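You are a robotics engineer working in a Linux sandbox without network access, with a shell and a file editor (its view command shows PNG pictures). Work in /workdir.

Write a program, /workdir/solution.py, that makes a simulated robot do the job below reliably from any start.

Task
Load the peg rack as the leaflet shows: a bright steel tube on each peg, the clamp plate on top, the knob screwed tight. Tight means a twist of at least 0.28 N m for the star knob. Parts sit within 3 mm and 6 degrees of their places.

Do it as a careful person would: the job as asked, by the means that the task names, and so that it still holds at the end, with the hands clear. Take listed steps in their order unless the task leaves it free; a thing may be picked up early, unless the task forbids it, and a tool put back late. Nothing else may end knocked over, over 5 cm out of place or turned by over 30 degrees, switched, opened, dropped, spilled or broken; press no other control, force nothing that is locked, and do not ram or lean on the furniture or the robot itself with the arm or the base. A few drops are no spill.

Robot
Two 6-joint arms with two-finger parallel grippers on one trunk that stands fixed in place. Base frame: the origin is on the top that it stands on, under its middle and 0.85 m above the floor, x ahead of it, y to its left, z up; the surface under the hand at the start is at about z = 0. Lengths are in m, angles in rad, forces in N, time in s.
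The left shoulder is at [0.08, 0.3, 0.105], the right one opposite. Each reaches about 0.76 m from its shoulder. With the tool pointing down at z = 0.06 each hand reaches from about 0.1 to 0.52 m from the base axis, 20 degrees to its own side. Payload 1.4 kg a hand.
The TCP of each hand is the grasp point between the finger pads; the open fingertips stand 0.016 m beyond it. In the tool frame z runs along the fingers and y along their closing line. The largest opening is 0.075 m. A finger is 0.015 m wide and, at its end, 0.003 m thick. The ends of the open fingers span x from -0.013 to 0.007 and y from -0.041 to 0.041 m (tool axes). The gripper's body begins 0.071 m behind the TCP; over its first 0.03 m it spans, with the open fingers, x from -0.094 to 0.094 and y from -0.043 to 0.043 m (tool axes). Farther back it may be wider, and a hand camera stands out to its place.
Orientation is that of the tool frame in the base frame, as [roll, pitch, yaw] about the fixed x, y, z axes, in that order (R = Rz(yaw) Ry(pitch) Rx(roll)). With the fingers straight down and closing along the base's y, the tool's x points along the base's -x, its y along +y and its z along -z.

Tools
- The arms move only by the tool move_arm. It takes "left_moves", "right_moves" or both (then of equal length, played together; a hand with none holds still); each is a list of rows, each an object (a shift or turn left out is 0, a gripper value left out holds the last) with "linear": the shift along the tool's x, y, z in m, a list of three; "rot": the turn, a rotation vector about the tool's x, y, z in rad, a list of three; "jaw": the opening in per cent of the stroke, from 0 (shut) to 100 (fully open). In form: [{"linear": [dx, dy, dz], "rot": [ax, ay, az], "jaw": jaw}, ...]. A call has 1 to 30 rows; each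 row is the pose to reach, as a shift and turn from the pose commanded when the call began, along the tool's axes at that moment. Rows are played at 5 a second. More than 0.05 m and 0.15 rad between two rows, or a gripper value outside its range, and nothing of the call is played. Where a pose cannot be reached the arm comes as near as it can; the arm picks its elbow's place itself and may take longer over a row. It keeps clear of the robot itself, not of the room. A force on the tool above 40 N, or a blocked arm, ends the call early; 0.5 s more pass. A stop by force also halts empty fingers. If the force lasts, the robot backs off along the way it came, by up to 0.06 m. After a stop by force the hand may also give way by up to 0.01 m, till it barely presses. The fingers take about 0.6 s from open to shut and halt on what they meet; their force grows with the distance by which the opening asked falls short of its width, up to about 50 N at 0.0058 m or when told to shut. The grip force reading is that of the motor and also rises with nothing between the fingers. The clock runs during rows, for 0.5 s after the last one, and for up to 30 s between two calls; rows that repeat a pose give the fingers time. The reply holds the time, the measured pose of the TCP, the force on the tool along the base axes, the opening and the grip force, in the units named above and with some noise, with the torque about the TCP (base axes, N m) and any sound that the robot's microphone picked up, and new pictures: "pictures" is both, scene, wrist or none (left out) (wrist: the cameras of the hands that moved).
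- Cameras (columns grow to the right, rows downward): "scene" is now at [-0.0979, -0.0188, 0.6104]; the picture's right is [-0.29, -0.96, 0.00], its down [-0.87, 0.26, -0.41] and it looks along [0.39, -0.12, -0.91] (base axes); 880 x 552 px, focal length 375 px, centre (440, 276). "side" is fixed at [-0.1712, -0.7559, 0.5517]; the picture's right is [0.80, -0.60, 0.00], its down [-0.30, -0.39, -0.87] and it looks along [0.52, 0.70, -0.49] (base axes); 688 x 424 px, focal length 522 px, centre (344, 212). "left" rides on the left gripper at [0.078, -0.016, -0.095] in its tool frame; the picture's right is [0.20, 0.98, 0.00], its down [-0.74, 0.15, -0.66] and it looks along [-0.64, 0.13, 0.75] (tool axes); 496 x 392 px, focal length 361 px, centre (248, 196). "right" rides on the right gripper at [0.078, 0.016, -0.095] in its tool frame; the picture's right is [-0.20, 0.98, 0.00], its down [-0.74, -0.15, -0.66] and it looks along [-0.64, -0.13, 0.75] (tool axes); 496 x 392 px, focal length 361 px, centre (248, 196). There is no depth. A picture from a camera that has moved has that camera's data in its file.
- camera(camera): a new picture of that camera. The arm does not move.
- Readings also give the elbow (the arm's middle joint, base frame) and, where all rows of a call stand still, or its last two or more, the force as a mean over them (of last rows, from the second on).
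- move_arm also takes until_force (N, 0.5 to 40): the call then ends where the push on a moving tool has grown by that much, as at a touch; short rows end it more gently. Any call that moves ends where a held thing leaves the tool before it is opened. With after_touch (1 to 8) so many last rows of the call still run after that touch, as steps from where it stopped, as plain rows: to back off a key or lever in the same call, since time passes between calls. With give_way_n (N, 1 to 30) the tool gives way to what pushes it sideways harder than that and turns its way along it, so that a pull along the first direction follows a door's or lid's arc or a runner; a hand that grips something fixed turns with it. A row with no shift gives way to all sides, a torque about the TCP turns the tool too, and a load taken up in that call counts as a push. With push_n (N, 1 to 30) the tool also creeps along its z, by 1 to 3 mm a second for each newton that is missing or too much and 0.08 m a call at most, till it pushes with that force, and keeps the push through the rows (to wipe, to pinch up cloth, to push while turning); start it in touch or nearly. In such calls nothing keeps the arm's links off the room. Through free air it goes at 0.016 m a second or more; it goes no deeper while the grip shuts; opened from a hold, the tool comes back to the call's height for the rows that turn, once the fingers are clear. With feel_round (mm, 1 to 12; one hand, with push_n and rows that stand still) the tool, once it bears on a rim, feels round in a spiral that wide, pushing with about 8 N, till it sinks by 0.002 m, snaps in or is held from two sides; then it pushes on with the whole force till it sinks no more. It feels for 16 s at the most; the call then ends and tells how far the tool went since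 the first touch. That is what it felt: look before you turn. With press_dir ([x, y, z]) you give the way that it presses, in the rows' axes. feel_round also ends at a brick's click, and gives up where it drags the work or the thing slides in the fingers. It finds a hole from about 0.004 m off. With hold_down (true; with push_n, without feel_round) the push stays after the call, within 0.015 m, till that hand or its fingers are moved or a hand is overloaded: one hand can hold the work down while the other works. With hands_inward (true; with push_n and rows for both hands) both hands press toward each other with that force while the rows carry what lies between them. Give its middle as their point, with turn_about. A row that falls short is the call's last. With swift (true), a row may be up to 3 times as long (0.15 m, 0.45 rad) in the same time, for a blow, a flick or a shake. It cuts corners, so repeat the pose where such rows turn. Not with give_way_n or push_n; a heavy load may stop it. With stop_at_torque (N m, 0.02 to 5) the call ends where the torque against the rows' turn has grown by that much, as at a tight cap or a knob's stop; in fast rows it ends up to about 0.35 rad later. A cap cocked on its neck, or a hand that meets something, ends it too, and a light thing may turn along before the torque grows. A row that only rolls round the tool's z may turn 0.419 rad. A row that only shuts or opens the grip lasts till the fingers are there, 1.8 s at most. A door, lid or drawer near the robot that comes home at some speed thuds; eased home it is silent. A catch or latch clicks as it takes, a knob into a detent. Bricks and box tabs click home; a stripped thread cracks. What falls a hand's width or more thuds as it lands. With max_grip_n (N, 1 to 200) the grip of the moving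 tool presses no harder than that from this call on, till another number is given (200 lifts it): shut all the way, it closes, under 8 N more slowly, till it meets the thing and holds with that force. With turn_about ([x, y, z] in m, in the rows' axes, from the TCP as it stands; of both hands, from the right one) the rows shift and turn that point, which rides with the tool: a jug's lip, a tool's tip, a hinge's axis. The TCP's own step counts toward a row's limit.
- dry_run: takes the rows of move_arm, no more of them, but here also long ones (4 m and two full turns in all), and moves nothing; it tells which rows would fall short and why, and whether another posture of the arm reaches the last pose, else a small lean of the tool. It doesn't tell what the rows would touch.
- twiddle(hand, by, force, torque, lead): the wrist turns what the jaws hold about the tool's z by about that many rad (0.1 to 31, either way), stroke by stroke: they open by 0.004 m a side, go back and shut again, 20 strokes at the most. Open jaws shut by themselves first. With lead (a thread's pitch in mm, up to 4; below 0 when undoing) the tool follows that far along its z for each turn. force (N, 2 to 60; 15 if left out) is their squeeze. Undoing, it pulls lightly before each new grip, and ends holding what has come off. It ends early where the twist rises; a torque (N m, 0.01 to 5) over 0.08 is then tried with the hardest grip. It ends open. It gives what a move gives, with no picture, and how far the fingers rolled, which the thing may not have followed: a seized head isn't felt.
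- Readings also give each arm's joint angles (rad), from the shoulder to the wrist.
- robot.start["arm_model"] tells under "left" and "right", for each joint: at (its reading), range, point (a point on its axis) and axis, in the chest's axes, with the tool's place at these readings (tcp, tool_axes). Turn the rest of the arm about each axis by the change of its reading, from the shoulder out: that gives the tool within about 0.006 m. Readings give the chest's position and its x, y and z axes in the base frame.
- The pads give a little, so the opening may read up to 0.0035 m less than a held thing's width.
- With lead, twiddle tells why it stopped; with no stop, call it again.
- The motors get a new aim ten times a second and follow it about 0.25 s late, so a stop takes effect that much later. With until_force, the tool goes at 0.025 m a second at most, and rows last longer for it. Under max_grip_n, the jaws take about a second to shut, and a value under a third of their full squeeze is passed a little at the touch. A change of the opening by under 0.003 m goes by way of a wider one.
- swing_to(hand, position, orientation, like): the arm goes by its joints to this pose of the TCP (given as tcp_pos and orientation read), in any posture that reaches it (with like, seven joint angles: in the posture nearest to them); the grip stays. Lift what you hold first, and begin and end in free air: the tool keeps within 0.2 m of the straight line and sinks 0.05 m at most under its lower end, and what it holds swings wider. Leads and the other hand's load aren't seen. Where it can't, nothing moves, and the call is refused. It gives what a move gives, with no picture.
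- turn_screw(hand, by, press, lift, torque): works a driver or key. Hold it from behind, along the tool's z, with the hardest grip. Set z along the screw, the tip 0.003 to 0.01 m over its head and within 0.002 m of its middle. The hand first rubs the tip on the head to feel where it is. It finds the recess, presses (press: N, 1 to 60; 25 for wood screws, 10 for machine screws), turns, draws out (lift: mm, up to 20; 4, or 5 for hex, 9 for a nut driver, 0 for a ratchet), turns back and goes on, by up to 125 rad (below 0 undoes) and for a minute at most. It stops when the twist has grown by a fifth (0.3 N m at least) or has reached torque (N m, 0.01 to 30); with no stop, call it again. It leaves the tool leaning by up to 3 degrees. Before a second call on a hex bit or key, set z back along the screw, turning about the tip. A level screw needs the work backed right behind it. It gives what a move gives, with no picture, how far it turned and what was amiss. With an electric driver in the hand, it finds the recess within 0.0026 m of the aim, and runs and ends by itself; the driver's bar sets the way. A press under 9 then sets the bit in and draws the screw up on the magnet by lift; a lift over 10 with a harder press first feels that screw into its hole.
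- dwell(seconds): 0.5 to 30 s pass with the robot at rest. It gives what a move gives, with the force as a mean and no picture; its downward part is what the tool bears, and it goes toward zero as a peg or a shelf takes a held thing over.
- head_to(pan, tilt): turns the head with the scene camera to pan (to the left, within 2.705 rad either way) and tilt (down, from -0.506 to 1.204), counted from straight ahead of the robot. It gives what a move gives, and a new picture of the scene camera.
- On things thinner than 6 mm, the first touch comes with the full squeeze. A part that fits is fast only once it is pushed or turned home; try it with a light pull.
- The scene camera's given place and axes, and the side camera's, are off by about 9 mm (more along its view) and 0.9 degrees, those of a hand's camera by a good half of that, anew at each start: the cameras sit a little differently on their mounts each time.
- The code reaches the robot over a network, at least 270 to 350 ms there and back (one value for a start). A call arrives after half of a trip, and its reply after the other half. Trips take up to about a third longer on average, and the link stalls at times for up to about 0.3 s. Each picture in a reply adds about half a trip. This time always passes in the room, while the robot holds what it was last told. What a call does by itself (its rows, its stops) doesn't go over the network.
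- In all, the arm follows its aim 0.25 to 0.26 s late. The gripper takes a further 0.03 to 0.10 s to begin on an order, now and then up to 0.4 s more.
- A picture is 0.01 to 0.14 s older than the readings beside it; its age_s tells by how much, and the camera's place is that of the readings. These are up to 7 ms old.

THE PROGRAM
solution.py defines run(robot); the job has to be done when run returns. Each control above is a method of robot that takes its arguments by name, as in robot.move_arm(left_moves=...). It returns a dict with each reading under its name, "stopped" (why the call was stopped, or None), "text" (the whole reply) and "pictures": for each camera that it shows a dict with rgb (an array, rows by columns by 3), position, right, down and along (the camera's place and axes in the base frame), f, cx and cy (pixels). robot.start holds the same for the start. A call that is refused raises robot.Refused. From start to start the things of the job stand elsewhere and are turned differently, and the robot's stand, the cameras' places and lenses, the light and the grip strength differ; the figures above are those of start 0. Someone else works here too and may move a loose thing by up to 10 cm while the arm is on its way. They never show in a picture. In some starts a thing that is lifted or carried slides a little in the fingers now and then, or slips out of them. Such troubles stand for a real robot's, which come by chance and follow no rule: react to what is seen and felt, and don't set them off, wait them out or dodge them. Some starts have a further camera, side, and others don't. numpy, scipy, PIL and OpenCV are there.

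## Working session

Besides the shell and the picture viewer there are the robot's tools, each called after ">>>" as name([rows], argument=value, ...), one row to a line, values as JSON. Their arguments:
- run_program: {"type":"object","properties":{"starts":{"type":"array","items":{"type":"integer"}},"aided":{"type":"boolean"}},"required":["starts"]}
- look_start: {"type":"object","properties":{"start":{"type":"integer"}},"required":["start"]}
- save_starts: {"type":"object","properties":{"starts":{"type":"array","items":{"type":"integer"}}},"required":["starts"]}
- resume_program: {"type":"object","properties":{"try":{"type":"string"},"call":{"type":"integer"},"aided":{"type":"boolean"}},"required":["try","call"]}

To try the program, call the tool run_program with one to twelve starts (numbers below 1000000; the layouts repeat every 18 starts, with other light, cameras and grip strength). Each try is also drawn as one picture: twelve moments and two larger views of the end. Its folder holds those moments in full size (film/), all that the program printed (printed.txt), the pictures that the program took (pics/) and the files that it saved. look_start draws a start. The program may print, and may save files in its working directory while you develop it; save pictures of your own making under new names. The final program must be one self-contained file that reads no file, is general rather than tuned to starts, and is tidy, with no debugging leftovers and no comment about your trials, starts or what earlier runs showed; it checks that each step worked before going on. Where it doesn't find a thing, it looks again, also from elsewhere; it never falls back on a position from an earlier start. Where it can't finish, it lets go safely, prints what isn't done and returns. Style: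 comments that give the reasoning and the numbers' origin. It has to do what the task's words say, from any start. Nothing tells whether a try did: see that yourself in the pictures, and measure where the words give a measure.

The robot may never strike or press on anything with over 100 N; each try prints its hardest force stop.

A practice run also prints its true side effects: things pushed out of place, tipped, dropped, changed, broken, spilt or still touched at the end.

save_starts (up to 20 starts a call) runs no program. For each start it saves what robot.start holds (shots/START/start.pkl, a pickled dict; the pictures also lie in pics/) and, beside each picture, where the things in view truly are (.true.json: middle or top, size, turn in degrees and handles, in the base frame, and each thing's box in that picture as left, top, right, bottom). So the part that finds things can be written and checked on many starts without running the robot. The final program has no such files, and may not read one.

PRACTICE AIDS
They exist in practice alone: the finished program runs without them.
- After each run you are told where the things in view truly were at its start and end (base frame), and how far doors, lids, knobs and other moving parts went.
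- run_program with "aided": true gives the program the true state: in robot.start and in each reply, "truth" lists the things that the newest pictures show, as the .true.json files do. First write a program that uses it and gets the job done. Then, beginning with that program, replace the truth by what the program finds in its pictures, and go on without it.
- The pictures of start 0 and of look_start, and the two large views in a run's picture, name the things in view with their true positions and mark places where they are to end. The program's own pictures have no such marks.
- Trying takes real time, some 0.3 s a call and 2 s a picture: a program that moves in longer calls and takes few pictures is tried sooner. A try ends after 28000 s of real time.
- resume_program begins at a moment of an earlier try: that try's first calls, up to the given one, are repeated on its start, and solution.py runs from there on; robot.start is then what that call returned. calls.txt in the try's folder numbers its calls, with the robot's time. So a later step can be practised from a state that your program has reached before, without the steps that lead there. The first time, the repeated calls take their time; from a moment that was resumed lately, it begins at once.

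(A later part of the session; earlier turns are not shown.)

```bash
cd /workdir && cat src/e_arm.py src/f_plan.py
```

```text
# ----------------------------------------------------------------------------------- the arms

# Link lengths and joint ranges are those of robot.start["arm_model"], in the plane of the arm:
# turn, shoulder, elbow, wrist pitch, wrist yaw, roll.
UPPER_ARM, FOREARM, WRIST, TCP = 0.264, (-0.06, 0.245), 0.074, (0.044, 0.0, 0.166)
SHOULDER = (0.02, 0.0, 0.105)
LOWEST = np.array([-2.58, -1.535, 0.035, -1.535, -1.535, -2.059])
HIGHEST = np.array([2.58, 2.059, 3.054, 1.535, 1.535, 2.059])
PARK = np.array([0, -0.6, 1.5, 0.1, 0, 0])   # upright, out of the head camera's way
# Rows go astray where the wrist comes over the first joint's axis, so it is kept this far before it.
WRIST_OUT = 0.07
# By how much friction makes each joint trail its command, measured by driving it to and fro.
DRAG = np.array([7, 15, 13, 14, 10, 9]) * 1e-3
# What the errors of an arm's calibration (see Arm) change by from pose to pose, by sag and play.
DRIFT = spread([0.0005] * 3, [0.0] * 3, [0.001, 0.001, 0.002, 0.003, 0.002, 0.003], [0.0] * 6)
STROKE = 0.075
# Corners of a finger's outline: x, distance outward from its gripping face, z (tool axes).
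FINGER_BACK = np.array([(5.8, 2.6, 15.6), (5.7, 7.6, -11.8), (5.8, 20.9, -43.9)]) * MM
FINGER_FACE = np.array([(4.8, 0, 15.6), (-7.1, -0.3, 13.5), (-41.9, 1.6, -25.1)]) * MM


def links(q):
    """Frames of forearm, wrist and tool over the arm's foot, for joint angles or a stack of them."""
    q = np.moveaxis(q, -1, 0)
    forearm = turn(Z, q[0]) @ shift(*SHOULDER) @ turn(Y, q[1]) @ shift(z=UPPER_ARM) @ turn(Y, q[2])
    wrist = forearm @ shift(FOREARM[0], 0, FOREARM[1]) @ turn(Y, q[3]) @ shift(z=WRIST)
    return forearm, wrist, wrist @ turn(X, q[4]) @ turn(Z, q[5]) @ shift(*TCP)


def angles_for(T):
    """The joint angles that put the tool at T over the arm's foot; NaN where it is out of reach."""
    centre = T[..., :3, 3] - T[..., :3, :3] @ TCP
    swivel = np.arctan2(centre[..., Y], centre[..., X])
    M = turn(Z, -swivel) @ T
    pitch = np.arctan2(M[..., X, Z], M[..., Z, Z]) % (2 * np.pi)
    out = np.hypot(centre[..., X], centre[..., Y]) - SHOULDER[X] - WRIST * np.sin(pitch)
    up = centre[..., Z] - SHOULDER[Z] - WRIST * np.cos(pitch)
    length = np.hypot(*FOREARM)
    cosine = (out ** 2 + up ** 2 - UPPER_ARM ** 2 - length ** 2) / (2 * UPPER_ARM * length)
    able = (abs(cosine) < 0.99) & (np.hypot(centre[..., X], centre[..., Y]) > WRIST_OUT)
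    bend = np.arccos(np.where(able, cosine, np.nan))
    shoulder = np.arctan2(out, up) - np.arctan2(length * np.sin(bend), UPPER_ARM + length * cosine)
    elbow = bend - np.arctan2(*FOREARM)
    return np.stack([swivel, shoulder, elbow, pitch - shoulder - elbow,
                     -np.arcsin(np.clip(M[..., Y, Z], -1, 1)), np.arctan2(M[..., Y, X], M[..., Y, Y])], -1)


def finger_shape(gap):
    shape = Shape()
    for side in (-1, 1):
        back, face = ((corners + [0, gap / 2, 0]) * [1, side, 1] for corners in (FINGER_BACK, FINGER_FACE))
        for a, b, outward, count in ((*back[:2], side, 14), (*back[1:], side, 24),
                                     (*face[:2], -side, 6), (*face[1:], -side, 24)):
            for point in np.linspace(a, b, 2 * count + 1)[1::2]:
                shape.marks = np.vstack([shape.marks, [*point, *(b - a), 0, outward, 0, 0, DARK]])
    return shape


def hand_balls(gap):
    """Balls (x, y, z, radius) that fill the hand, from pictures of it; the fingers are wedges."""
    finger = [(x, radius, z, radius) for z, radius, xs in (
        (14.5, 1.5, (-6, 0, 5)), (5, 2.5, (-13, -4, 4)), (-3, 3, (-19, -8, 3)), (-12, 4, (-26, -12, 2)),
        (-25, 6.5, (-36, -18, 0)), (-40, 10, (-52, -28, -4)), (-60, 14, (-78, -54, -30, -6))) for x in xs]
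    finger = np.array(finger) * MM + [0, gap / 2, 0, 0]
    rail = [(x, y, -90, 22) for x in (-76, -44, -12) for y in (-28, 0, 28)]
    motor = [(-44, 0, z, 36) for z in (-120, -150, -185)]
    camera = [(88, -18, -106, 24), (88, 18, -106, 24), (45, 0, -125, 20), (10, 0, -135, 20)]
    return np.r_[finger, finger * [1, -1, 1, 1], np.array(rail + motor + camera) * MM]


WRIST_BALLS = np.array([(-62, 0, 0, 45), (0, 0, -74, 48)]) * MM
FOREARM_BALLS = np.array([(-60, 0, 175, 42), (-60, 0, 105, 42), (-25, 0, 20, 60)]) * MM


class Arm:
    """One arm with its hand camera. Joint angles q are always those that the motors read."""

    def __init__(self, robot, hand):
        self.robot, self.hand, self.side = robot, hand, 1 if hand == "left" else -1
        self.note(robot.start)
        self.aim, self.command = self.q, self.q
        self.way, self.offset = np.zeros(6), np.zeros(6)
        self.foot = shift(0.06, 0.3 * self.side)
        tool = pose(self.reply[hand + "_tcp_pos"],
                    Rotation.from_euler("xyz", self.reply[hand + "_orientation"]).as_matrix())
        self.given_mount = inv(tool) @ View(self.reply["pictures"][hand]).pose
        # The errors of the foot's pose, of the joints' zeros and of the camera's mount. The
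        # foot's also take up what the head camera got wrong, as that sets the frame in which the
        # things are known. The readings' 2 to 6 degrees are mostly the wrist's.
        self.error = np.zeros(18)
        self.doubt = spread([0.012, 0.012, 0.005], [0.015, 0.015, 0.02], [0.015, 0.01, 0.012, 0.02, 0.04, 0.05],
                            [0.005, 0.005, 0.007], [0.007] * 3)
        self.mount_known, self.viewpoints = False, []
        self.load = self.source = None   # the part in the hand, and the tool's pose where it was taken
        self.view()

    def note(self, reply):
        joints, flip = reply[self.hand + "_joint angles"], -self.side   # the left arm is mirrored
        self.q = np.array([flip * joints[0], joints[1], joints[3], joints[4],
                           flip * (joints[5] - np.pi / 2), flip * joints[6]])
        self.gap, self.reply = reply[self.hand + "_finger_gap"], reply

    def grips(self, kind):
        """Whether the shut fingers hold something of this kind's width; the pads give by up to 3.5 mm."""
        return -0.005 < self.gap - kind.width < 0.003

    def tool(self, q=None, error=None):
        """The true pose of the tool, as well as it is known."""
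        error = self.error if error is None else error
        return self.foot @ nudge(error) @ links((self.q if q is None else q) + error[6:12])[2]

    def mount(self, error=None):
        """The camera's pose in the tool's frame."""
        return self.given_mount @ nudge((self.error if error is None else error)[12:])

    def camera(self, error=None):
        return self.tool(error=error) @ self.mount(error)

    def solve(self, T, margin=0.02):
        """The joint angles for true tool poses; NaN where a joint would come too near its stop."""
        q = angles_for(inv(self.foot @ nudge(self.error)) @ T) - self.error[6:12]
        return np.where(((q > LOWEST + margin) & (q < HIGHEST - margin)).all(-1, keepdims=True), q, np.nan)

    def balls(self, q, gap, load=np.zeros((0, 4))):
        """Middles and radii of the balls that fill arm, hand and load at these joint angles."""
        groups = FOREARM_BALLS, WRIST_BALLS, np.r_[hand_balls(gap), load]
        foot = self.foot @ nudge(self.error)
        middles = [apply(foot @ frame, group[:, :3]) for frame, group in zip(links(q + self.error[6:12]), groups)]
        return np.concatenate(middles, -2), np.concatenate(groups)[:, 3]

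    # Seeing

    def view(self):
        """The picture of the last reply, posed by the calibration and with the fingers masked."""
        view = View(self.reply["pictures"][self.hand])
        if self.gap > 0.07 and not self.mount_known:
            self.find_mount(view)
        hulls = []
        for side in (-1, 1):
            (tip, knee, root), face = FINGER_BACK, FINGER_FACE
            middle = [knee, knee * [1, 0, 1], (-0.029, 0, knee[Z])]
            for corners in ([tip, *face[:2]], [root, (0.006, 0.03, -0.075), (0.006, 0, -0.075), (-0.066, 0, -0.055)]):
                corners = (np.array(corners + middle) + [0, self.gap / 2, 0]) * [1, side, 1]
                hulls.append(view.pixels(apply(inv(self.mount()), corners)))
        view.hide(view.cover(hulls, 3))
        view.pose = self.camera()
        return view

    def find_mount(self, view):
        """Measures how the camera sits on the hand, from where it sees the open fingers."""
        shapes, fits = [finger_shape(self.gap)], []

        def poses(x):
            return [inv(self.mount() @ nudge(x))]

        for ahead in np.arange(-18, 19, 4) * MM:
            start = np.array([0, 0, ahead, 0, 0, 0])
            slid, _ = view.slide(view.edges(shapes, poses(start)), 70, 2)
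            start[:2] = -slid / view.focal * (0.105 - ahead)   # the fingers are about 0.105 m away
            fits.append(view.fit(shapes, poses, self.prior(self.mount), start, (8, 6, 4, 3, 2, 1.5, 1, 1)))
        x, covariance, count, share = max(fits, key=lambda fit: fit[2][0])
        log('mount',self.hand,(x*1000).round(1),count,share.round(2))  #D
        if share[0] > 0.6:
            self.learn(self.mount, x, covariance)
            self.mount_known = True

    def slope(self, frame):
        """How the pose frame(error) follows from the errors."""
        return np.array([change(frame(), frame(self.error + step)) for step in 1e-5 * np.eye(18)]).T / 1e-5

    def prior(self, frame):
        """The covariance of that pose."""
        J = self.slope(frame)
        return J @ (self.doubt + DRIFT) @ J.T

    def learn(self, frame, seen, covariance):
        """A Kalman step: a fit with prior(frame) has put the pose at this nudge from frame()."""
        prior = self.prior(frame)
        gain = (self.doubt + DRIFT) @ self.slope(frame).T @ inv(prior)
        self.error = self.error + gain @ seen
        self.doubt = self.doubt + DRIFT - gain @ (prior - covariance) @ gain.T

    # Moving

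    def move(self, path=(), gap=None, rest=1, look=False, torque=None):
        """Plays joint angles, one row each, and then rests so many rows.

        Each joint is commanded past its goal by its drag, in the way that it is going.
        """
        commands = [self.command]
        for q in path:
            self.way = np.where(abs(q - self.aim) > 3e-4, np.sign(q - self.aim), self.way)
            self.aim, command = q, np.clip(q + self.offset + DRAG * self.way, LOWEST, HIGHEST)
            steps = int(stride(np.array([commands[-1], command]), 0.046, 0.138)[0]) + 1
            commands += list(np.linspace(commands[-1], command, steps + 1)[1:])
        commands = commands[1:] + commands[-1:] * rest
        for first in range(0, len(commands), 30):
            chunk, start = commands[first:first + 30], links(self.command)[2]
            rows = [{"linear": step[:3].tolist(), "rot": step[3:].tolist()}
                    for step in (change(start, T) for T in links(np.array(chunk))[2])]
            if gap is not None:
                for row in rows:
                    row["jaw"] = float(np.clip(100 * gap / STROKE, 0, 100))
            pictures = "wrist" if look and first + 30 >= len(commands) else "none"
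            limit = {"stop_at_torque": torque} if torque else {}
            self.note(self.robot.move_arm(**{self.hand + "_moves": rows}, pictures=pictures, **limit))
            self.command = chunk[-1]
            if torque and self.reply["stopped"]:
                self.command = self.q
                return True
            if self.reply["stopped"] or abs(self.q - self.command)[:5].max() > 0.15:
                reason = self.reply["stopped"] or "it does not follow its rows"
                self.take_over()
                raise Setback(f"the {self.hand} arm was stopped: {reason}")

    def take_over(self):
        """Rows count from the commanded pose, which isn't told after a stop or the robot's own
        routines. So the arm is sent to where it stands, which makes that pose known again."""
        self.aim = self.command = np.clip(self.q, LOWEST, HIGHEST)
        self.way, self.offset = np.zeros(6), np.zeros(6)
        T = self.foot @ links(self.command)[2]
        self.note(self.robot.swing_to(hand=self.hand, position=T[:3, 3].tolist(),
                                      orientation=Rotation.from_matrix(T[:3, :3]).as_euler("xyz").tolist()))

    def line(self, goal, step=0.008, start=None):
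        """Joint angles along the straight line to the pose goal, from where the tool was last sent."""
        start = self.tool(self.aim) if start is None else start
        way = change(start, goal)
        count = int(max(norm(way[:3]) / step, norm(way[3:]) / (5 * step))) + 1
        path = self.solve(np.array([start @ nudge(way * k / count) for k in range(1, count + 1)]), -0.02)
        if np.isnan(path).any():
            raise Setback(f"the {self.hand} arm cannot follow a straight line")
        return path

    def settle(self, goal, onward, within, tries=4, **options):
        """Comes to rest at a pose close by, ready to go on in the direction onward.

        Friction is repeatable only while no joint turns back. So the joints take a run-up in the
        way that they will go next, and each try is shifted by part of the miss before it.
        """
        behind = shift(*-0.005 * np.asarray(onward)) @ goal
        start, end = self.line(behind)[-1], self.line(goal)[-1]
        way = np.where(abs(end - start) > 3e-4, np.sign(end - start), np.where(end < self.aim, -1, 1))
        for _ in range(tries):
            run_up = np.linspace(start - 0.008 * way, end, 4)
            self.move(np.r_[self.line(behind)[:-1], run_up[:1], run_up], **options)
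            self.offset = np.clip(self.offset + 0.6 * (end - self.q), -0.04, 0.04)
            miss = self.tool()[:3, 3] - goal[:3, 3]
            if norm(np.cross(miss, onward)) < within and abs(miss @ onward) < 0.002:
                break


def stride(path, length, angle):
    """The steps of a joint path, in units of so much way or turn of the tool, whichever is more."""
    T = links(path)[2]
    steps = inv(T[:-1]) @ T[1:]
    turned = np.arccos(np.clip((np.trace(steps, axis1=1, axis2=2) - 2) / 2, -1, 1))
    return np.maximum(norm(steps[:, :3, 3], axis=1) / length, turned / angle)


# ----------------------------------------------------------------------------------- planning

# The robot's own mast and the feet of its arms.
TRUNK = Thing(Kind("trunk", None, [(0, 0, 58, 0, 45), (0, 0, 25, 0, 700),
                                    (60, 300, 62, 0, 150), (60, -300, 62, 0, 150)]), np.eye(4))
SPINS = np.arange(36) * np.pi / 18
APPROACH, CLOSE = 0.05, 0.033   # the hand looks at a part from this far back along its fingers
LIFT = 0.04


def clearances(bench, middles, radii, ignore=()):
    """How far sets of balls stay from the ground, from each known thing and, last, from clutter."""
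    near = abs((middles[..., :2] - bench.board[:2, 3]) @ bench.board[:2, :2]) - BOARD_HALF
    board = np.maximum(near.max(-1), middles[..., Z] - BOARD_TOP)
    gaps = [np.minimum(middles[..., Z], board)]
    for thing in [TRUNK, bench.rack] + bench.mounted + bench.loose:
        if not any(thing is other for other in ignore):
            local, gap = apply(inv(thing.T), middles), np.inf
            for x, y, radius, low, high in thing.kind.bulk:
                out = np.hypot(local[..., X] - x, local[..., Y] - y) - radius
                up = abs(local[..., Z] - (low + high) / 2) - (high - low) / 2
                gap = np.minimum(gap, np.hypot(np.maximum(out, 0), np.maximum(up, 0))
                                 + np.minimum(np.maximum(out, up), 0))
            gaps.append(gap)
    cells = np.moveaxis((middles - CELLS[0, 0, 0]) / CELL, -1, 0)
    gaps.append(map_coordinates(bench.distance, cells, order=1, mode="nearest"))
    return np.stack([(gap - radii).min(-1) for gap in gaps], -1)


def crowding(gaps, margin):
    """A cost that is 0 with the margin kept and 1 at a touch, and grows fast beyond."""
    return (np.maximum(1 - gaps / margin, 0) ** 2 + 200 * np.maximum(-gaps, 0)).sum(-1)


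def posture_cost(bench, arm, poses, gap, ignore=()):
    """The cost of passing through tool poses (last axis), and the joint angles for them.

    Clutter is known from one side only and so too large: it costs, but doesn't forbid.
    """
    q = arm.solve(poses, 0.035)
    cost = np.full(q.shape[:-2], np.inf)
    able = ~np.isnan(q).any((-1, -2))
    if able.any():
        gaps = clearances(bench, *arm.balls(q[able], gap), ignore).min(-2)
        room = np.minimum(q[able] - LOWEST, HIGHEST - q[able]).min(-2)
        cramped = (np.maximum(1 - room / 0.2, 0) ** 2).sum(-1)
        cost[able] = np.where(gaps[:, :-1].min(-1) > 0, crowding(gaps, 0.012) + 0.5 * cramped, np.inf)
    return cost, q


def load_balls(part):
    """Balls that fill a part in the hand."""
    balls = []
    for x, y, radius, low, high in part.kind.bulk:
        size = min(radius, max((high - low) / 2, 0.012))
        ring = around(12) * (radius - size) if radius - size > 0.004 else np.zeros((1, 2))
        heights = np.linspace(low + size / 2, high - size / 2, int((high - low) / 0.02) + 1)
        balls += [(x + u, y + v, z, size * 1.1) for u, v in ring for z in heights]
    balls = np.array(balls)
    return np.c_[apply(part.T, balls[:, :3]), balls[:, 3]]


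def route(bench, arm, goal, gap):
    """A smooth joint path to goal that keeps clear of everything, timed as rows.

    It is a Bezier curve whose inner points are found by sampling round the best so far.
    """
    random = np.random.default_rng(0)
    load = load_balls(arm.load) if arm.load else np.zeros((0, 4))

    def curves(inner, count):
        t = np.linspace(0, 1, count)[:, None]
        ends = np.broadcast_to([arm.aim, goal], inner.shape[:-2] + (2, 6))
        points = np.concatenate([ends[..., :1, :], inner, ends[..., 1:, :]], -2)
        return ([1, 4, 6, 4, 1] * t ** np.arange(5) * (1 - t) ** np.arange(4, -1, -1)) @ points

    def costs(inner):
        q = curves(inner, 24)
        middles, radii = arm.balls(q, gap, load)
        out = links(q * [0, 1, 1, 1, 0, 0])[1][..., X, 3:] - WRIST_OUT + 0.025
        gaps = np.concatenate([out, clearances(bench, middles, radii)], -1)
        # Next to the ends the hand is among things by design; from there it must win room.
        way = norm(np.diff(middles[:, :, [5, 3, 0]], axis=1), axis=-1).max(-1)
        margin = 0.025 if len(arm.viewpoints) > 1 else 0.045
        crowd = crowding(gaps, margin)
        return (way * (1 + 8 * (crowd[:, 1:] + crowd[:, :-1]))).sum(1), gaps[:, 1:-1, :-1].min((1, 2))

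    straight = np.linspace(arm.aim, goal, 5)[1:4]
    inner = straight - np.linspace(0, 1.5, 7)[:, None, None] * [0, 0.35, 0, 0.2, 0, 0]   # ever higher arcs
    scatter = np.array([0.15, 0.15, 0.15, 0.2, 0.1, 0.15])
    for attempt in range(8):
        cost, least = costs(np.clip(inner, LOWEST + 0.03, HIGHEST - 0.03, out=inner))
        order = np.argsort(cost)
        best, clear = inner[order[0]], least[order[0]]
        if attempt > 1 and clear > 0.01:
            break
        leaders = inner[order[:4]]
        inner = np.r_[leaders, np.repeat(leaders, 7, 0) + scatter * 0.8 ** attempt * random.normal(size=(28, 3, 6))]
    log('route',arm.hand,attempt,round(clear,4),round(cost.min(),2))  #D
    if clear < -0.003:
        raise Setback(f"no clear way for the {arm.hand} arm")
    path = curves(best, 80)
    # 0.16 m/s at the most, easing in and out over the first and last rows.
    way = np.r_[0, np.cumsum(stride(path, 0.032, 0.11) + 1e-6)]
    speed = np.ones(int(way[-1]) + 4)
    speed[[0, -1]], speed[[1, -2]] = 0.3, 0.65
    marks = np.cumsum(speed) / speed.sum() * way[-1]
    return np.stack([np.interp(marks, way, joint) for joint in path.T], -1)


def grips(kind):
    """The tool's poses in a part's frame, for each tilt about the line on which the fingers close."""
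    tilts = np.radians(kind.tilts)
    # A tilted finger crosses the part aslant, so it takes hold farther from the end.
    return tilts, shift(z=kind.grip - kind.slant * abs(tilts)) @ turn(Y, tilts) @ DOWN @ shift(z=-kind.beyond)


def pick_options(bench, arm, thing):
    """Cost, joint angles over the part, and the part's frame for each (end, tilt, spin) of a grip."""
    kind, T = thing.kind, thing.T
    if kind is not PLATE:   # spin 0 closes the fingers level
        T = T @ turn(Z, np.arctan2(T[Z, Y], T[Z, X]) if abs(T[Z, Z]) < 0.95 else 0)
    ends = [T, T @ DOWN] if kind is TUBE and T[Z, Z] < 0.5 else [T]
    frames = np.array(ends)[:, None, None] @ turn(Z, SPINS)
    tools = frames @ grips(kind)[1][:, None]
    poses = np.stack([tools, tools @ shift(z=-APPROACH / 2), shift(z=LIFT) @ tools, tools @ shift(z=-APPROACH)], -3)
    poses[(tools[..., Z, Z] > -0.5) | (abs(tools[..., Z, Y]) > 0.3)] = np.nan
    cost, q = posture_cost(bench, arm, poses, kind.width + 0.012)
    return cost + 0.3 * (1 + tools[..., Z, Z]) + 2 * tools[..., Z, Y] ** 2, q[..., -1, :], frames[:, 0]


def place_options(bench, arm, thing, slot):
    """Cost and joint angles over the slot for each (tilt, spin) with which the part can go there."""
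    tilts, held = grips(thing.kind)
    tools = slot.T @ turn(Z, SPINS) @ held[:, None]
    poses = [tools @ turn(Z, angle) for angle in (0.6, 1.2)] if slot.screwed else []
    poses = np.stack(poses + [shift(z=height) @ tools for height in (0, slot.hover / 2, slot.hover)], -3)
    poses[(tools[..., Z, Z] > -0.5) | (slot.screwed & (tilts != 0))[:, None]] = np.nan
    cost, q = posture_cost(bench, arm, poses, thing.kind.width + 0.008)
    # Tilted toward its camera's side, the hand sees the rack from low down, and so less of it.
    return cost + 0.6 * (1 + tools[..., Z, Z]) + np.maximum(-tilts - 0.3, 0)[:, None], q[..., -1, :]


class Slot:
    """Where a part is to go. Lowered from hover, it first meets something at entry (heights over T)."""

    def __init__(self, T, entry=0.0, hover=0.04, turns=36, screwed=False, cost=0.0):
        self.T, self.entry, self.hover, self.screwed, self.cost = T, entry, hover, screwed, cost
        self.turns = turns   # in how many of the SPINS the part fits


class Plan:
    """The cheapest way for an arm to take a thing to a slot."""

    def __init__(self, arm, thing, slot, picks, places, near=None):
        (pick_cost, pick_q, frames), (place_cost, place_q) = picks, places
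        spins = np.arange(len(SPINS))
        fits = (spins[:, None] - spins) % (len(SPINS) // slot.turns) == 0
        travel = abs(pick_q[..., None, :] - place_q[:, None]).sum(-1)
        cost = pick_cost[..., None] + place_cost[:, None] + 0.03 * travel + np.where(fits, slot.cost, np.inf)
        if near is not None:
            cost = cost + 1.5 * abs(pick_q - near).sum(-1)[..., None]
        cost = np.where(np.isnan(cost), np.inf, cost)
        end, tilt, spin, last = np.unravel_index(cost.argmin(), cost.shape)
        self.arm, self.thing, self.slot, self.cost = arm, thing, slot, cost.min()
        self.frame, self.grip = frames[end, spin], grips(thing.kind)[1][tilt]
        self.over_part, self.over_slot = pick_q[end, tilt, spin], place_q[tilt, last]
        self.info = (round(float(self.cost),2),round(float(pick_cost[end,tilt,spin]),2),round(float(place_cost[tilt,last]),2),thing.kind.tilts[tilt])  #D


def best_plan(bench, arms, things, slots, near=None):
    plans = []
    for arm in arms:
        picks = [(thing, pick_options(bench, arm, thing)) for thing in things]
        picks = [pick for pick in picks if np.isfinite(pick[1][0]).any()]
        for slot in slots if picks else ():
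            places = place_options(bench, arm, picks[0][0], slot)
            plans += [Plan(arm, thing, slot, options, places, near) for thing, options in picks]
    return min((plan for plan in plans if np.isfinite(plan.cost)), key=lambda plan: plan.cost, default=None)
```

```bash
cd /workdir && cat src/g_job.py; cat dev/build.sh dev/dbg.py dev/ex5.py dev/L
```

```text
# ------------------------------------------------------------------------------------ the job

PLATE_FOOT = DISC_TOP + TUBE.height - 0.010   # the plugs under its pads reach 10 mm into the tubes
KNOB_FOOT = PLATE_FOOT + PLATE.height
LEAD_IN = 0.007   # the knob slides this far over the stud before its thread begins
PLUMB = np.array([0, 0, -1.0])


class Job:
    def __init__(self, robot):
        self.robot, self.bench = robot, Bench()
        self.arms = [Arm(robot, "left"), Arm(robot, "right")]
        self.head_mount = np.eye(4)
        self.filled = set()
        self.plate_on = self.knob_on = self.tight = False

    # Looking over the bench

    def travel(self, arm, goal, gap=None, look=False):
        arm.offset = np.zeros(6)
        path = route(self.bench, arm, goal, max(gap or 0, arm.gap))
        arm.move(path, gap, rest=2 if look else 0, look=look)

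    def park(self, arm):
        if abs(arm.q - PARK).max() > 0.1:
            self.travel(arm, PARK)

    def begin(self):
        """Raises both hands straight out of whatever they hang over, folds the arms back, and
        finds the kit."""
        for arm in self.arms:
            raised = arm.q - [0, 0.35, 0, 0.2, 0, 0]
            arm.move(np.r_[np.linspace(arm.q, raised, 7), np.linspace(raised, PARK, 16)], STROKE, rest=0)
            arm.take_over()
        pan = self.robot.start["head pan, tilt"][0]
        for turned in (0, -0.4, 0.4, -0.8, 0.8):
            view = self.head_view(pan + turned)
            mount = self.bench.find_kit(view)
            if mount is not None:
                self.head_mount = mount
                return
        raise Setback("the rack was not found")

    def head_view(self, pan):
        view = View(self.robot.head_to(pan=float(pan), tilt=1.05)["pictures"]["scene"])
        view.pose = view.pose @ self.head_mount
        return view

    def survey(self):
        """Looks where the loose parts and everything else stand now."""
        bench = self.bench
        for arm in self.arms:
            self.park(arm)
        view = self.head_view(np.arctan2(bench.rack.place[Y], bench.rack.place[X] + 0.15))
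        bench.loose = []
        for thing in [bench.rack] + bench.mounted:
            view.hide(view.silhouette(thing, 1))

        def wanted(places):
            away = abs(places - bench.rack.place)
            return within_reach(places) & (away[:, X] < 0.28) & (away[:, Y] < 0.6)

        for kind, count in () if AIDED else ((KNOB, not self.knob_on), (PLATE, not self.plate_on), (TUBE, 6 - len(self.filled))):
            bench.loose += bench.search(view, kind, count, wanted) if count else []
        if AIDED: bench.loose = from_truth(self)  #D
        log('survey',[(t.kind.name[:2],t.place.round(3),round(t.T[2,2],1)) for t in bench.loose])  #D
        bench.map_clutter(view)

    # Looking at the rack with a hand camera

    def sight(self, arm, part=None, in_hand=False):
        """Fits the rack, what is on it and one more part to the arm's last picture.

        That calibrates the arm, and corrects the part's pose: in the tool's frame if it is in the
        hand, else in the base frame.
        """
        view, things = arm.view(), [self.bench.rack] + self.bench.mounted
        shapes = [thing.kind.shape for thing in things + [part] if thing]
        prior = np.eye(12)
        prior[:6, :6] = arm.prior(arm.camera)
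        if in_hand:   # it can slide and pivot between the flat fingers, but hardly move across them
            prior[6:, 6:] = spread(0.004, 0.001, 0.004, 0.01, part.kind.pivot, 0.2)
        else:         # on the rack it can only sit too high, or turned
            prior[6:, 6:] = spread(0.0005, 0.0005, 0.004, 0.01, 0.01, 0.3)

        def poses(x):
            back = inv(view.pose @ nudge(x))
            fixed = [back @ thing.T for thing in things]
            return fixed + [(inv(arm.mount()) if in_hand else back) @ part.moved(x[6:])] if part else fixed

        start = np.zeros(12)
        if len(arm.viewpoints) < 3:
            slid, _ = view.slide(view.edges(shapes, poses(start)), 75, 3)
            start[3:5] = slid[1] / view.focal, -slid[0] / view.focal
        if part:
            start[6:] = self.first_guess(view, part, poses(start)[-1], in_hand)
        x, covariance, count, share = view.fit(shapes, poses, prior, start, (8, 6, 4, 3, 2, 1.5, 1, 1))
        log('sight',arm.hand,'x',(x*1000).round(1),'n',count.astype(int),share.round(2))  #D
        shot('sight',view,shapes,poses(x),(arm.mount(),arm.gap,arm.q,things,part and part.kind.name,part and part.T,in_hand))  #D
        borne, seen = count[:len(things)], count[:len(things)] / np.maximum(share[:len(things)], 0.01)
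        if borne.sum() < max(40, 0.4 * seen.sum()):
            raise Setback(f"the {arm.hand} camera does not make out the rack")
        arm.learn(arm.camera, x[:6], covariance[:6, :6])
        if part:
            if share[-1] < 0.4:
                raise Setback(f"the {part.kind.name} is not seen where it should be")
            part.T = part.moved(x[6:])

    def first_guess(self, view, part, seen, in_hand):
        """Where to begin the fit of a part that may have slid in the fingers or been turned."""
        if in_hand:
            guesses = [(x, 0, z, 0, pivot, 0) for x in np.arange(-12, 13, 3) * MM for z in np.arange(-12, 13, 3) * MM
                       for pivot in np.arange(-3, 4) * part.kind.pivot * 1.5]
        else:
            guesses = [(0, 0, z, 0, 0, spin) for z in np.arange(-4, 5, 2) * MM
                       for spin in (np.arange(-4, 4) * np.pi / 28 if part.kind is KNOB else [0])]
        parent, shape = seen @ inv(part.T), [part.kind.shape]
        scores = [view.slide(view.edges(shape, [parent @ part.moved(np.array(x))]), 2, 2)[1]
                  - 3 * norm(x[:3]) - 0.2 * abs(x[4]) for x in guesses]
        return guesses[np.argmax(scores)]

    def viewpoint(self, arm, target):
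        """Joint angles from which the hand camera sees target from high up, unlike those before."""
        leans = turn(Y, np.radians([-45, -30, -15, 0, 15, 30, 45]))[:, None]
        aim = apply(arm.mount(), np.array([0, -0.2, 1]) * np.array([[0.22], [0.26], [0.32]]))
        poses = shift(*target) @ turn(Z, SPINS[::2, None, None]) @ leans @ DOWN @ shift(*-aim.T)
        cost, q = posture_cost(self.bench, arm, poses[..., None, :, :], STROKE)
        q = q[..., 0, :]
        cost = cost + 0.2 * abs(q[..., 5]) + 0.2 * abs(q[..., 4]) + [0, 0.2, 0.5]
        for earlier in arm.viewpoints:
            cost = cost + 2 * np.exp(-norm(q - earlier, axis=-1))
        cost = np.where((poses[..., Z, 3] > 0.185) & np.isfinite(cost), cost, np.inf)
        return q.reshape(-1, 6)[cost.argmin()] if np.isfinite(cost.min()) else None

    def calibrate(self, arm):
        """Three views of the rack from unlike postures tell the arm's errors apart."""
        while len(arm.viewpoints) < 3:
            q = self.viewpoint(arm, self.bench.rack.place + [0, 0, 0.03])
            if q is None:
                raise Setback(f"the {arm.hand} hand cannot get a view of the rack")
            self.travel(arm, q, STROKE, look=True)
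            self.sight(arm)
            arm.viewpoints.append(q)

    # Taking a part

    def find_again(self, arm, thing):
        """Measures the thing, and what stands round it, in the hand camera's picture."""
        bench, view, found = self.bench, arm.view(), None
        for other in [bench.rack] + bench.mounted:
            view.hide(view.silhouette(other, 1))
        near = [other for other in bench.loose if norm(other.place - thing.place) < 0.08]
        for other in sorted(near, key=lambda other: norm(other.place - view.pose[:3, 3])):
            if view.shows(view.project(other.place[None]))[0] or other is thing:
                seen = bench.pick_out(view, bench.spot(view, other.kind, [other.place], 36, 2), 1, 2, 0.003)
                log('again',other is thing,[(round(s.score,2),((s.place-other.place)*1000).round(1),s.T[:3,2].round(2)) for s in seen])  #D
                if other is thing: shot('again',view,[s.kind.shape for s in seen],[inv(view.pose)@s.T for s in seen],(arm.mount(),arm.gap,arm.q,thing,bench.board))  #D
                if seen and seen[0].score > 0.4:
                    other.T, found = seen[0].T, found or other is thing
        if not found:
            bench.loose.remove(thing)
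            raise Setback(f"the {thing.kind.name} is not where it was seen")

    def approach(self, plan):
        """Brings the open fingers round the plan's part. Returns the plan as it was adapted."""
        bench, arm, thing, kind = self.bench, plan.arm, plan.thing, plan.thing.kind
        self.travel(arm, plan.over_part, kind.width + 0.012, look=True)
        for looks in range(5):
            self.find_again(arm, thing)
            plan = best_plan(bench, [arm], [thing], [plan.slot], arm.q)
            if plan is None:
                raise Setback(f"the {kind.name} cannot be gripped as it lies")
            tool = plan.frame @ plan.grip
            way = change(arm.tool(), tool @ shift(z=-CLOSE))
            log('replan',plan.info,(way*1000).round())  #D
            if norm(way[:3]) > 0.035 or norm(way[3:]) > 0.25:
                self.travel(arm, plan.over_part, look=True)
                continue
            # The fingers open as wide as keeps them clearest of both the part and its neighbours.
            gaps = kind.width + np.array([0.008, 0.012, 0.018, 0.026])
            gap = gaps[np.argmin([posture_cost(bench, arm, tool @ shift(z=[0, -0.02]), gap)[0] for gap in gaps])]
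            last = looks > 0 and norm(way[:3]) < 0.005
            arm.settle(tool @ shift(z=-CLOSE), tool[:3, Z], 0.0012, 3, gap=gap, look=not last)
            if last:
                arm.move(arm.line(tool, 0.006))
                log('at',gap,(change(tool,arm.tool())*1000).round(1))  #D
                if norm(change(tool, arm.tool())[:3]) > 0.007:
                    raise Setback(f"the fingers are held up on their way round the {kind.name}")
                return plan
        raise Setback(f"the {kind.name} does not stay where it is")

    def take(self, plan):
        """Picks the plan's part up. Returns the plan as it was adapted."""
        plan = self.approach(plan)
        arm, thing, kind = plan.arm, plan.thing, plan.thing.kind
        arm.move(gap=0, rest=2)
        log('grip',arm.gap,arm.reply[arm.hand+'_gripper_force'])  #D
        if not arm.grips(kind):
            raise Setback(f"the fingers missed the {kind.name}")
        # Shutting has centred the part and squared it to the fingers; it keeps its spin.
        held = inv(arm.tool()) @ plan.frame
        held[:3, :3] = (turn(X, np.arctan(held[Y, Z] / held[Z, Z]) * abs(held[Z, Z])) @ held)[:3, :3]
        held[Y, 3] = 0
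        if kind is not TUBE:
            held = held @ inv(plan.frame) @ thing.T
        self.bench.loose.remove(thing)
        arm.load, arm.source = Thing(kind, held), arm.tool()
        arm.move(arm.line(shift(z=LIFT) @ arm.source, 0.012), rest=0)
        return plan

    # Putting it down

    def put(self, plan, on_rack):
        """Carries the held part to the slot and lowers it there, with a few newtons at the end."""
        arm, slot, part = plan.arm, plan.slot, plan.arm.load

        def tool_at(height):
            now = inv(slot.T) @ arm.tool() @ part.T
            spin, step = np.arctan2(now[Y, X] - now[X, Y], now[X, X] + now[Y, Y]), 2 * np.pi / slot.turns
            if slot.turns < len(SPINS):
                spin = np.round(spin / step) * step
            return shift(z=height) @ slot.T @ turn(Z, spin) @ inv(part.T)

        def height():
            return (arm.tool() @ part.T)[Z, 3] - slot.T[Z, 3]

        self.travel(arm, plan.over_slot, look=on_rack)
        # If it catches, it is tried again a little to either side, first along the camera's view,
        # which is what the pictures tell least well.
        for aside in np.array([(0, 0), (0, 0), (1.5, 0), (-1.5, 0), (0, 1.5), (0, -1.5), (3, 0), (-3, 0)]) * MM:
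            if on_rack:
                self.sight(arm, part, in_hand=True)
                arm.settle(tool_at(slot.entry + 0.005), PLUMB, 0.002, 2, look=True)
                self.sight(arm, part, in_hand=True)
            top = tool_at(slot.entry + 0.004)
            top[:2, 3] += top[:2, :2] @ aside
            arm.settle(top, PLUMB, 0.0007 if on_rack else 0.002)
            log('over',((arm.tool()-top)[:3,3]*1000).round(1))  #D
            for depth in (slot.entry - 0.012, -0.004) if slot.entry > 0.015 else (-0.004,):
                arm.move(arm.line(shift(z=depth - slot.entry - 0.004) @ top, 0.004))
                log('down',round(depth,3),round(height(),4),((arm.tool()-top)[:3,3]*1000).round(1),arm.reply[arm.hand+'_ft_force'])  #D
                if height() > depth + 0.008:
                    break
            if height() < part.kind.seated or not on_rack:
                return
            arm.move(arm.line(tool_at(slot.hover)), rest=2, look=True)
        raise Setback(f"the {part.kind.name} does not go on")

    def release(self, arm, rise):
        """Lets the part go and rises from it. Returns the part as it then stands."""
        part = Thing(arm.load.kind, arm.tool() @ arm.load.T)
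        arm.move(gap=part.kind.width + 0.008, rest=3)
        arm.load = None
        arm.move(arm.line(shift(z=rise) @ arm.tool(arm.aim)), rest=2, look=True)
        return part

    def spare_slots(self, thing):
        """Free places on the ground, near the rack, where a part can be stood up or handed over."""
        bench, kind = self.bench, thing.kind
        spots = bench.rack.place + np.mgrid[-0.12:0.121:0.02, -0.26:0.261:0.02, 0:1].reshape(3, -1).T
        radius = kind.bulk[:, 2].max()
        levels = bench.level(spots[:, None, :2] + around(8) * (radius + 0.008))
        spots[:, Z] = levels[:, 0]
        middles = spots[:, None] + [0, 0, 0.02]
        room = clearances(bench, middles, np.array([radius]), [thing])[:, 1:].min(1)
        cost = np.where((np.ptp(levels, axis=1) == 0) & (room > 0.012),
                        20 * np.maximum(0.05 - room, 0) + norm(spots - bench.rack.place, axis=1), np.inf)
        slots = []
        while len(slots) < 8 and np.isfinite(cost.min()):
            spot = spots[cost.argmin()]
            slots.append(Slot(shift(*spot) @ shift(z=kind.height / 2), cost=cost.min()))
            cost[norm(spots - spot, axis=1) < 0.055] = np.inf
        return slots

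    def relay(self, things, slots):
        """A plan that stands one of the things where a hand can take it on to one of the slots."""
        bench, plans = self.bench, []
        for thing in things:
            spares = self.spare_slots(thing)
            bench.loose.remove(thing)
            for spare in spares:
                bench.loose.append(Thing(thing.kind, spare.T))
                onward = best_plan(bench, self.arms, bench.loose[-1:], slots)
                spare.cost += onward.cost if onward else np.inf
                bench.loose.pop()
            bench.loose.append(thing)
            plans.append(best_plan(bench, self.arms, [thing], spares))
        return min(filter(None, plans), key=lambda plan: plan.cost, default=None)

    def open_slots(self):
        """The kind of part that the leaflet asks for next, and where it may go."""
        rack = self.bench.rack.T
        if len(self.filled) < 6:
            entry = PEG_TOP - DISC_TOP
            return TUBE, {k: Slot(rack @ shift(*peg * MM, DISC_TOP + TUBE.height / 2), entry, entry + 0.012)
                          for k, peg in enumerate(PEGS) if k not in self.filled}
        if not self.plate_on:
            entry = STUD_TOP - PLATE_FOOT - 0.008
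            return PLATE, {0: Slot(rack @ shift(z=PLATE_FOOT + PLATE.height / 2), entry, entry + 0.012, turns=6)}
        seat = rack @ shift(z=STUD_TOP - LEAD_IN + KNOB.height / 2)
        return KNOB, {0: Slot(seat, LEAD_IN, LEAD_IN + 0.008, screwed=True)}

    def choose(self, things, slots):
        """The plan for this round: straight to the rack, or by way of a spare place if that is far easier."""
        plan = best_plan(self.bench, self.arms, things, slots)
        if plan is None or plan.cost > 2.5:
            relay = self.relay(things, slots)
            if plan is None or (relay and relay.cost + 1 < plan.cost):
                plan = relay
        if plan is None:
            raise Setback(f"no hand can bring the {things[0].kind.name} to the rack")
        return plan

    def round(self):
        """Looks over the bench and brings one part to the rack, or nearer to it."""
        bench = self.bench
        self.survey()
        kind, slots = self.open_slots()
        things = [thing for thing in bench.loose if thing.kind is kind]
        if not things:
            raise Setback(f"no {kind.name} was found")
        plan = self.choose(things, list(slots.values()))
        while len(plan.arm.viewpoints) < 3:
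            self.calibrate(plan.arm)
            plan = self.choose(things, list(slots.values()))
        arm, key = plan.arm, next((k for k, slot in slots.items() if slot is plan.slot), None)
        log('PLAN',kind.name,arm.hand,plan.thing.place.round(3),'->',key,plan.slot.T[:3,3].round(3),plan.info,plan.over_part.round(2),plan.over_slot.round(2))  #D
        for other in self.arms:
            if other is not arm:
                self.park(other)
        self.put(self.take(plan), key is not None)
        if key is None:
            bench.loose.append(self.release(arm, plan.slot.hover))
        elif kind is KNOB:
            self.screw(arm)
        else:
            self.release(arm, plan.slot.hover)
            part = Thing(kind, plan.slot.T)
            self.sight(arm, part)
            log('seated',((part.T-plan.slot.T)[:3,3]*1000).round(1))  #D
            bench.mounted.append(Thing(kind, plan.slot.T))
            if kind is TUBE:
                self.filled.add(key)
            else:
                self.plate_on = True

    # Screwing the knob down

    def stroke(self, arm, height):
        """Joint angles for the longest clockwise turn that the hand can make about the stud."""
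        spins = np.arange(0, 2 * np.pi, 0.12)
        q = arm.solve(self.bench.rack.T @ shift(z=height) @ turn(Z, -spins) @ DOWN, 0.0)
        q = q[abs(q[:, 5]) < HIGHEST[5] - 0.25]   # the rest of the roll's range is for building up torque
        q = q[np.argsort(q[:, 5])]
        return np.split(q, np.flatnonzero(np.diff(q[:, 5]) > 0.2) + 1)

    def screw(self, arm):
        rack = self.bench.rack
        for stroke in range(40):
            height = (arm.tool(arm.aim))[Z, 3] - rack.place[Z] if stroke == 0 else knob.place[Z] - rack.place[Z] + KNOB.grip + KNOB.beyond
            runs = self.stroke(arm, height - 0.001)
            if stroke == 0:
                run = min(runs, key=lambda run: abs(run[:, 5] - arm.q[5] - 0.3).min())
                run = run[run[:, 5] > arm.q[5]]
            else:
                run = max(runs, key=len)
                back = np.concatenate(runs)
                arm.move(back[back[:, 5] < arm.q[5]][::-1][:None], rest=0)
                arm.settle(arm.tool(run[0]), PLUMB, 0.0015, 2)
                arm.move(gap=0, rest=2)
            twisted = arm.move(run, torque=0.25)
            st(arm,'turned %d'%len(run))  #D
            if arm.load:
                knob, arm.load = Thing(KNOB, arm.tool() @ arm.load.T), None
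                knob.T = rack.T @ shift(z=STUD_TOP - LEAD_IN + KNOB.height / 2)
            arm.move(gap=KNOB.width + 0.012, rest=3, look=True)
            self.sight(arm, knob)
            log('knob',((knob.place-rack.place-[0,0,KNOB_FOOT+.016])*1000).round(1),[(t['centre'], t['yaw'], t['tilt']) for t in _S['truth'] or [] if t['name'] == 'star knob'])  #D
            if twisted:
                arm.take_over()
                break
        self.knob_on = self.tight = True
        TIGHT(self, arm, knob)  #D
        arm.move(arm.line(shift(z=0.015) @ arm.tool()), STROKE, look=True)
        self.park(arm)


def run(robot):
    job = Job(robot)
    job.begin()
    setbacks = 0
    while not job.tight and setbacks < 3:
        try:
            job.round()
        except Setback as setback:
            log('SETBACK',setback)  #D
            setbacks += 1
            if any(arm.load for arm in job.arms):
                break


#!/bin/bash
# build.sh [True|False|final] [experiment.py]
cd /workdir
if [ "$1" = final ]; then cat src/[a-z]_*.py | grep -v '  #D$' > solution.py
else (cat src/[a-z]_*.py $2 dev/dbg.py; echo "USE_TRUTH = ${1:-False}") > solution.py; fi
python3 -m py_compile solution.py && wc -l solution.py


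import pickle, time, traceback
np.set_printoptions(precision=3, suppress=True, linewidth=200, legacy='1.25')
AIDED = False
_S = dict(n=0, t=0, truth=None, calls=0, shots=[])
def log(*a):
    with open('log.txt', 'a') as f: print(f"{_S['calls']:3d} {_S['t']:5.0f}", *a, file=f)
def shot(name, view, shapes, poses, extra=None):
    k = 2; im = cv2.resize(np.clip(view.image[..., ::-1], 0, 255).astype(np.uint8), None, fx=k, fy=k, interpolation=cv2.INTER_CUBIC)
    if shapes:
        free = view.free; view.free = np.ones_like(free) if name != 'sight' else free
        e = view.edges(shapes, poses); view.free = free
        if len(e.cues):
            off, w = view.match(e, 1)
            for p, g in zip(e.pixels, (w > .2) & (abs(off) < 1)): cv2.circle(im, tuple(((p + .5) * k - .5).round().astype(int).tolist()), 1, (0, 255, 255) if g else (0, 0, 255), -1)
    cv2.imwrite(f"d{_S['calls']:03d}_{name}.jpg", im, [1, 88])
    def plain(o):
        if isinstance(o, Thing): return (o.kind.name, o.T)
        if isinstance(o, (list, tuple)): return [plain(i) for i in o]
        return o
    _S['shots'].append(dict(name=name, call=_S['calls'], pic=_S['pic'], pose=view.pose, poses=poses, extra=plain(extra), truth=_S['truth']))
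def from_truth(job):
    b = job.bench; out = []; K = {'bright tube': TUBE, 'clamp plate': PLATE, 'star knob': KNOB}
    rk = [t for t in _S['truth'] if t['name'] == 'peg rack']
    r = b.rack.place[:2]; true = np.array(rk[0]['centre'][:2]) if rk else np.array([round((r[0] - .025) / .05) * .05 + .025, round((r[1] - .02) / .05) * .05 + .02])
    a = (np.arctan2(b.board[1, 0], b.board[0, 0]) % np.pi) - np.pi / 2
    for t in _S['truth']:
        if t['name'] in K and norm(np.array(t['centre'][:2]) - true) > .07:
            k = K[t['name']]; T = shift(*r) @ turn(Z, a) @ shift(*-true) @ shift(*t['centre'])
            mine = [m for m in b.loose if m.kind is k and norm(m.place - T[:3, 3]) < .012]
            if mine and (k is not TUBE or t['tilt'] > 20): out.append(mine[0]); continue
            if k is TUBE: T = T @ turn(Z, np.radians(t['yaw'] + 90)) @ turn(Y, np.radians(t['tilt']) * (t['tilt'] < 150))
            else: T = T @ turn(Z, np.radians(t['yaw'])) @ turn(X, np.radians(t['tilt']))
            out.append(Thing(k, T))
    return out
def st(arm, tag):
    r = arm.reply; T = arm.tool()
    log(tag, 'tcp', (T[:3, 3] * 1000).round(1), 'q5', round(arm.q[5], 3), 'c-q', ((arm.command - arm.q) * 1000).round(), 'F', r[arm.hand + '_ft_force'], 'M', r[arm.hand + '_ft_torque'], 'gap', arm.gap,
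        [(t['centre'][2], t['yaw']) for t in r.get('truth') or [] if t['name'] in ('star knob', 'clamp plate')] if r.get('pictures') else '', r['stopped'])
if 'TIGHT' not in globals(): TIGHT = lambda *a: 0
class _Proxy:
    def __init__(s, robot): s.r = robot; s.start = robot.start; s.Refused = robot.Refused; s.trail = []
    def __getattr__(s, name):
        def call(**kw):
            r = getattr(s.r, name)(**kw); _S['calls'] += 1; _S['t'] = r.get('time_s', _S['t'])
            if r.get('pictures'): _S['truth'] = r.get('truth'); _S['pic'] = list(r['pictures'].values())[0]
            if name == 'head_to': _S['shots'].append(dict(name='head', call=_S['calls'], pic=_S['pic'], truth=_S['truth']))
            s.trail.append((name, kw, {k: v for k, v in r.items() if k != 'pictures'}))
            heard = [l for l in r['text'].split('\n') if any(w in l.lower() for w in ('sound', 'heard', 'thud', 'short', 'microphone'))]
            if r.get('stopped') or heard: log('REPLY', name, r.get('stopped'), heard)
            return r
        return call
_run = run
def run(robot):
    global AIDED
    AIDED = bool(robot.start.get('truth')) and USE_TRUTH
    p = _Proxy(robot); t = time.process_time()
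    try: _run(p)
    except Exception: log(traceback.format_exc()); print(traceback.format_exc()[-400:])
    finally:
        log('cpu', round(time.process_time() - t))
        pickle.dump(_S['shots'], open('shots.pkl', 'wb')); pickle.dump(p.trail, open('trail.pkl', 'wb'))
        L = open('log.txt').read().split('\n'); print('setbacks:', [l[l.index('SETBACK') + 8:][:70] for l in L if 'SETBACK' in l])

def resume(robot):
    robot.start = robot.move_arm(left_moves=[{'jaw':100}]*5, right_moves=[{'jaw':100}]*5, pictures='wrist')
    job = Job(robot); b = job.bench
    for arm in job.arms:
        arm.take_over()
        arm.move(np.linspace(arm.q, PARK + [0, .6, 0, 1.2, 0, 0], 12), STROKE, rest=4, look=True); arm.view()
        arm.move(np.linspace(arm.q, PARK, 12), STROKE, rest=0)
    view = job.head_view(robot.start["head pan, tilt"][0])
    r = RACK_AT
    b.board = shift(*r, BOARD_TOP) @ turn(Z, np.pi / 2); b.rack = Thing(RACK, b.board)
    b.mounted = [Thing(TUBE, b.board @ shift(*peg * MM, .04)) for peg in PEGS] + [Thing(PLATE, b.board @ shift(z=.079))]
    job.filled = set(range(6)); job.plate_on = True
    return job


def TIGHT(job, arm, knob):
    rack = job.bench.rack
    runs = job.stroke(arm, knob.place[Z] - rack.place[Z] + .006); run = max(runs, key=len)
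    back = np.concatenate(runs); arm.move(back[back[:, 5] < arm.q[5]][::-1], rest=0)
    arm.settle(arm.tool(run[0]), PLUMB, 0.0015, 2); arm.move(gap=0, rest=2)
    T = arm.tool(arm.aim)
    for k in range(1, 14):
        try: arm.move(arm.line(T @ turn(Z, .04 * k)), rest=3, look=True, torque=5)
        except Setback as e: log(e); break
        st(arm, 'tight %.2f' % (.04 * k))
    arm.move(gap=.055, rest=3, look=True); st(arm, 'open')
RACK_AT = (.275, -.13)

def run(robot):
    job = resume(robot); job.round()
#!/bin/bash
# L rundir [first plan number]
grep -v -E 'survey|route| pre | at |mount' runs/$1/log.txt | cut -c1-${3:-260} | sed 's/  */ /g; s/ 0\. 0\. 0\. 0\. 0\. 0\. \]/]/' | awk -v k=${2:-0} '/PLAN/{n++} n>=k'
```

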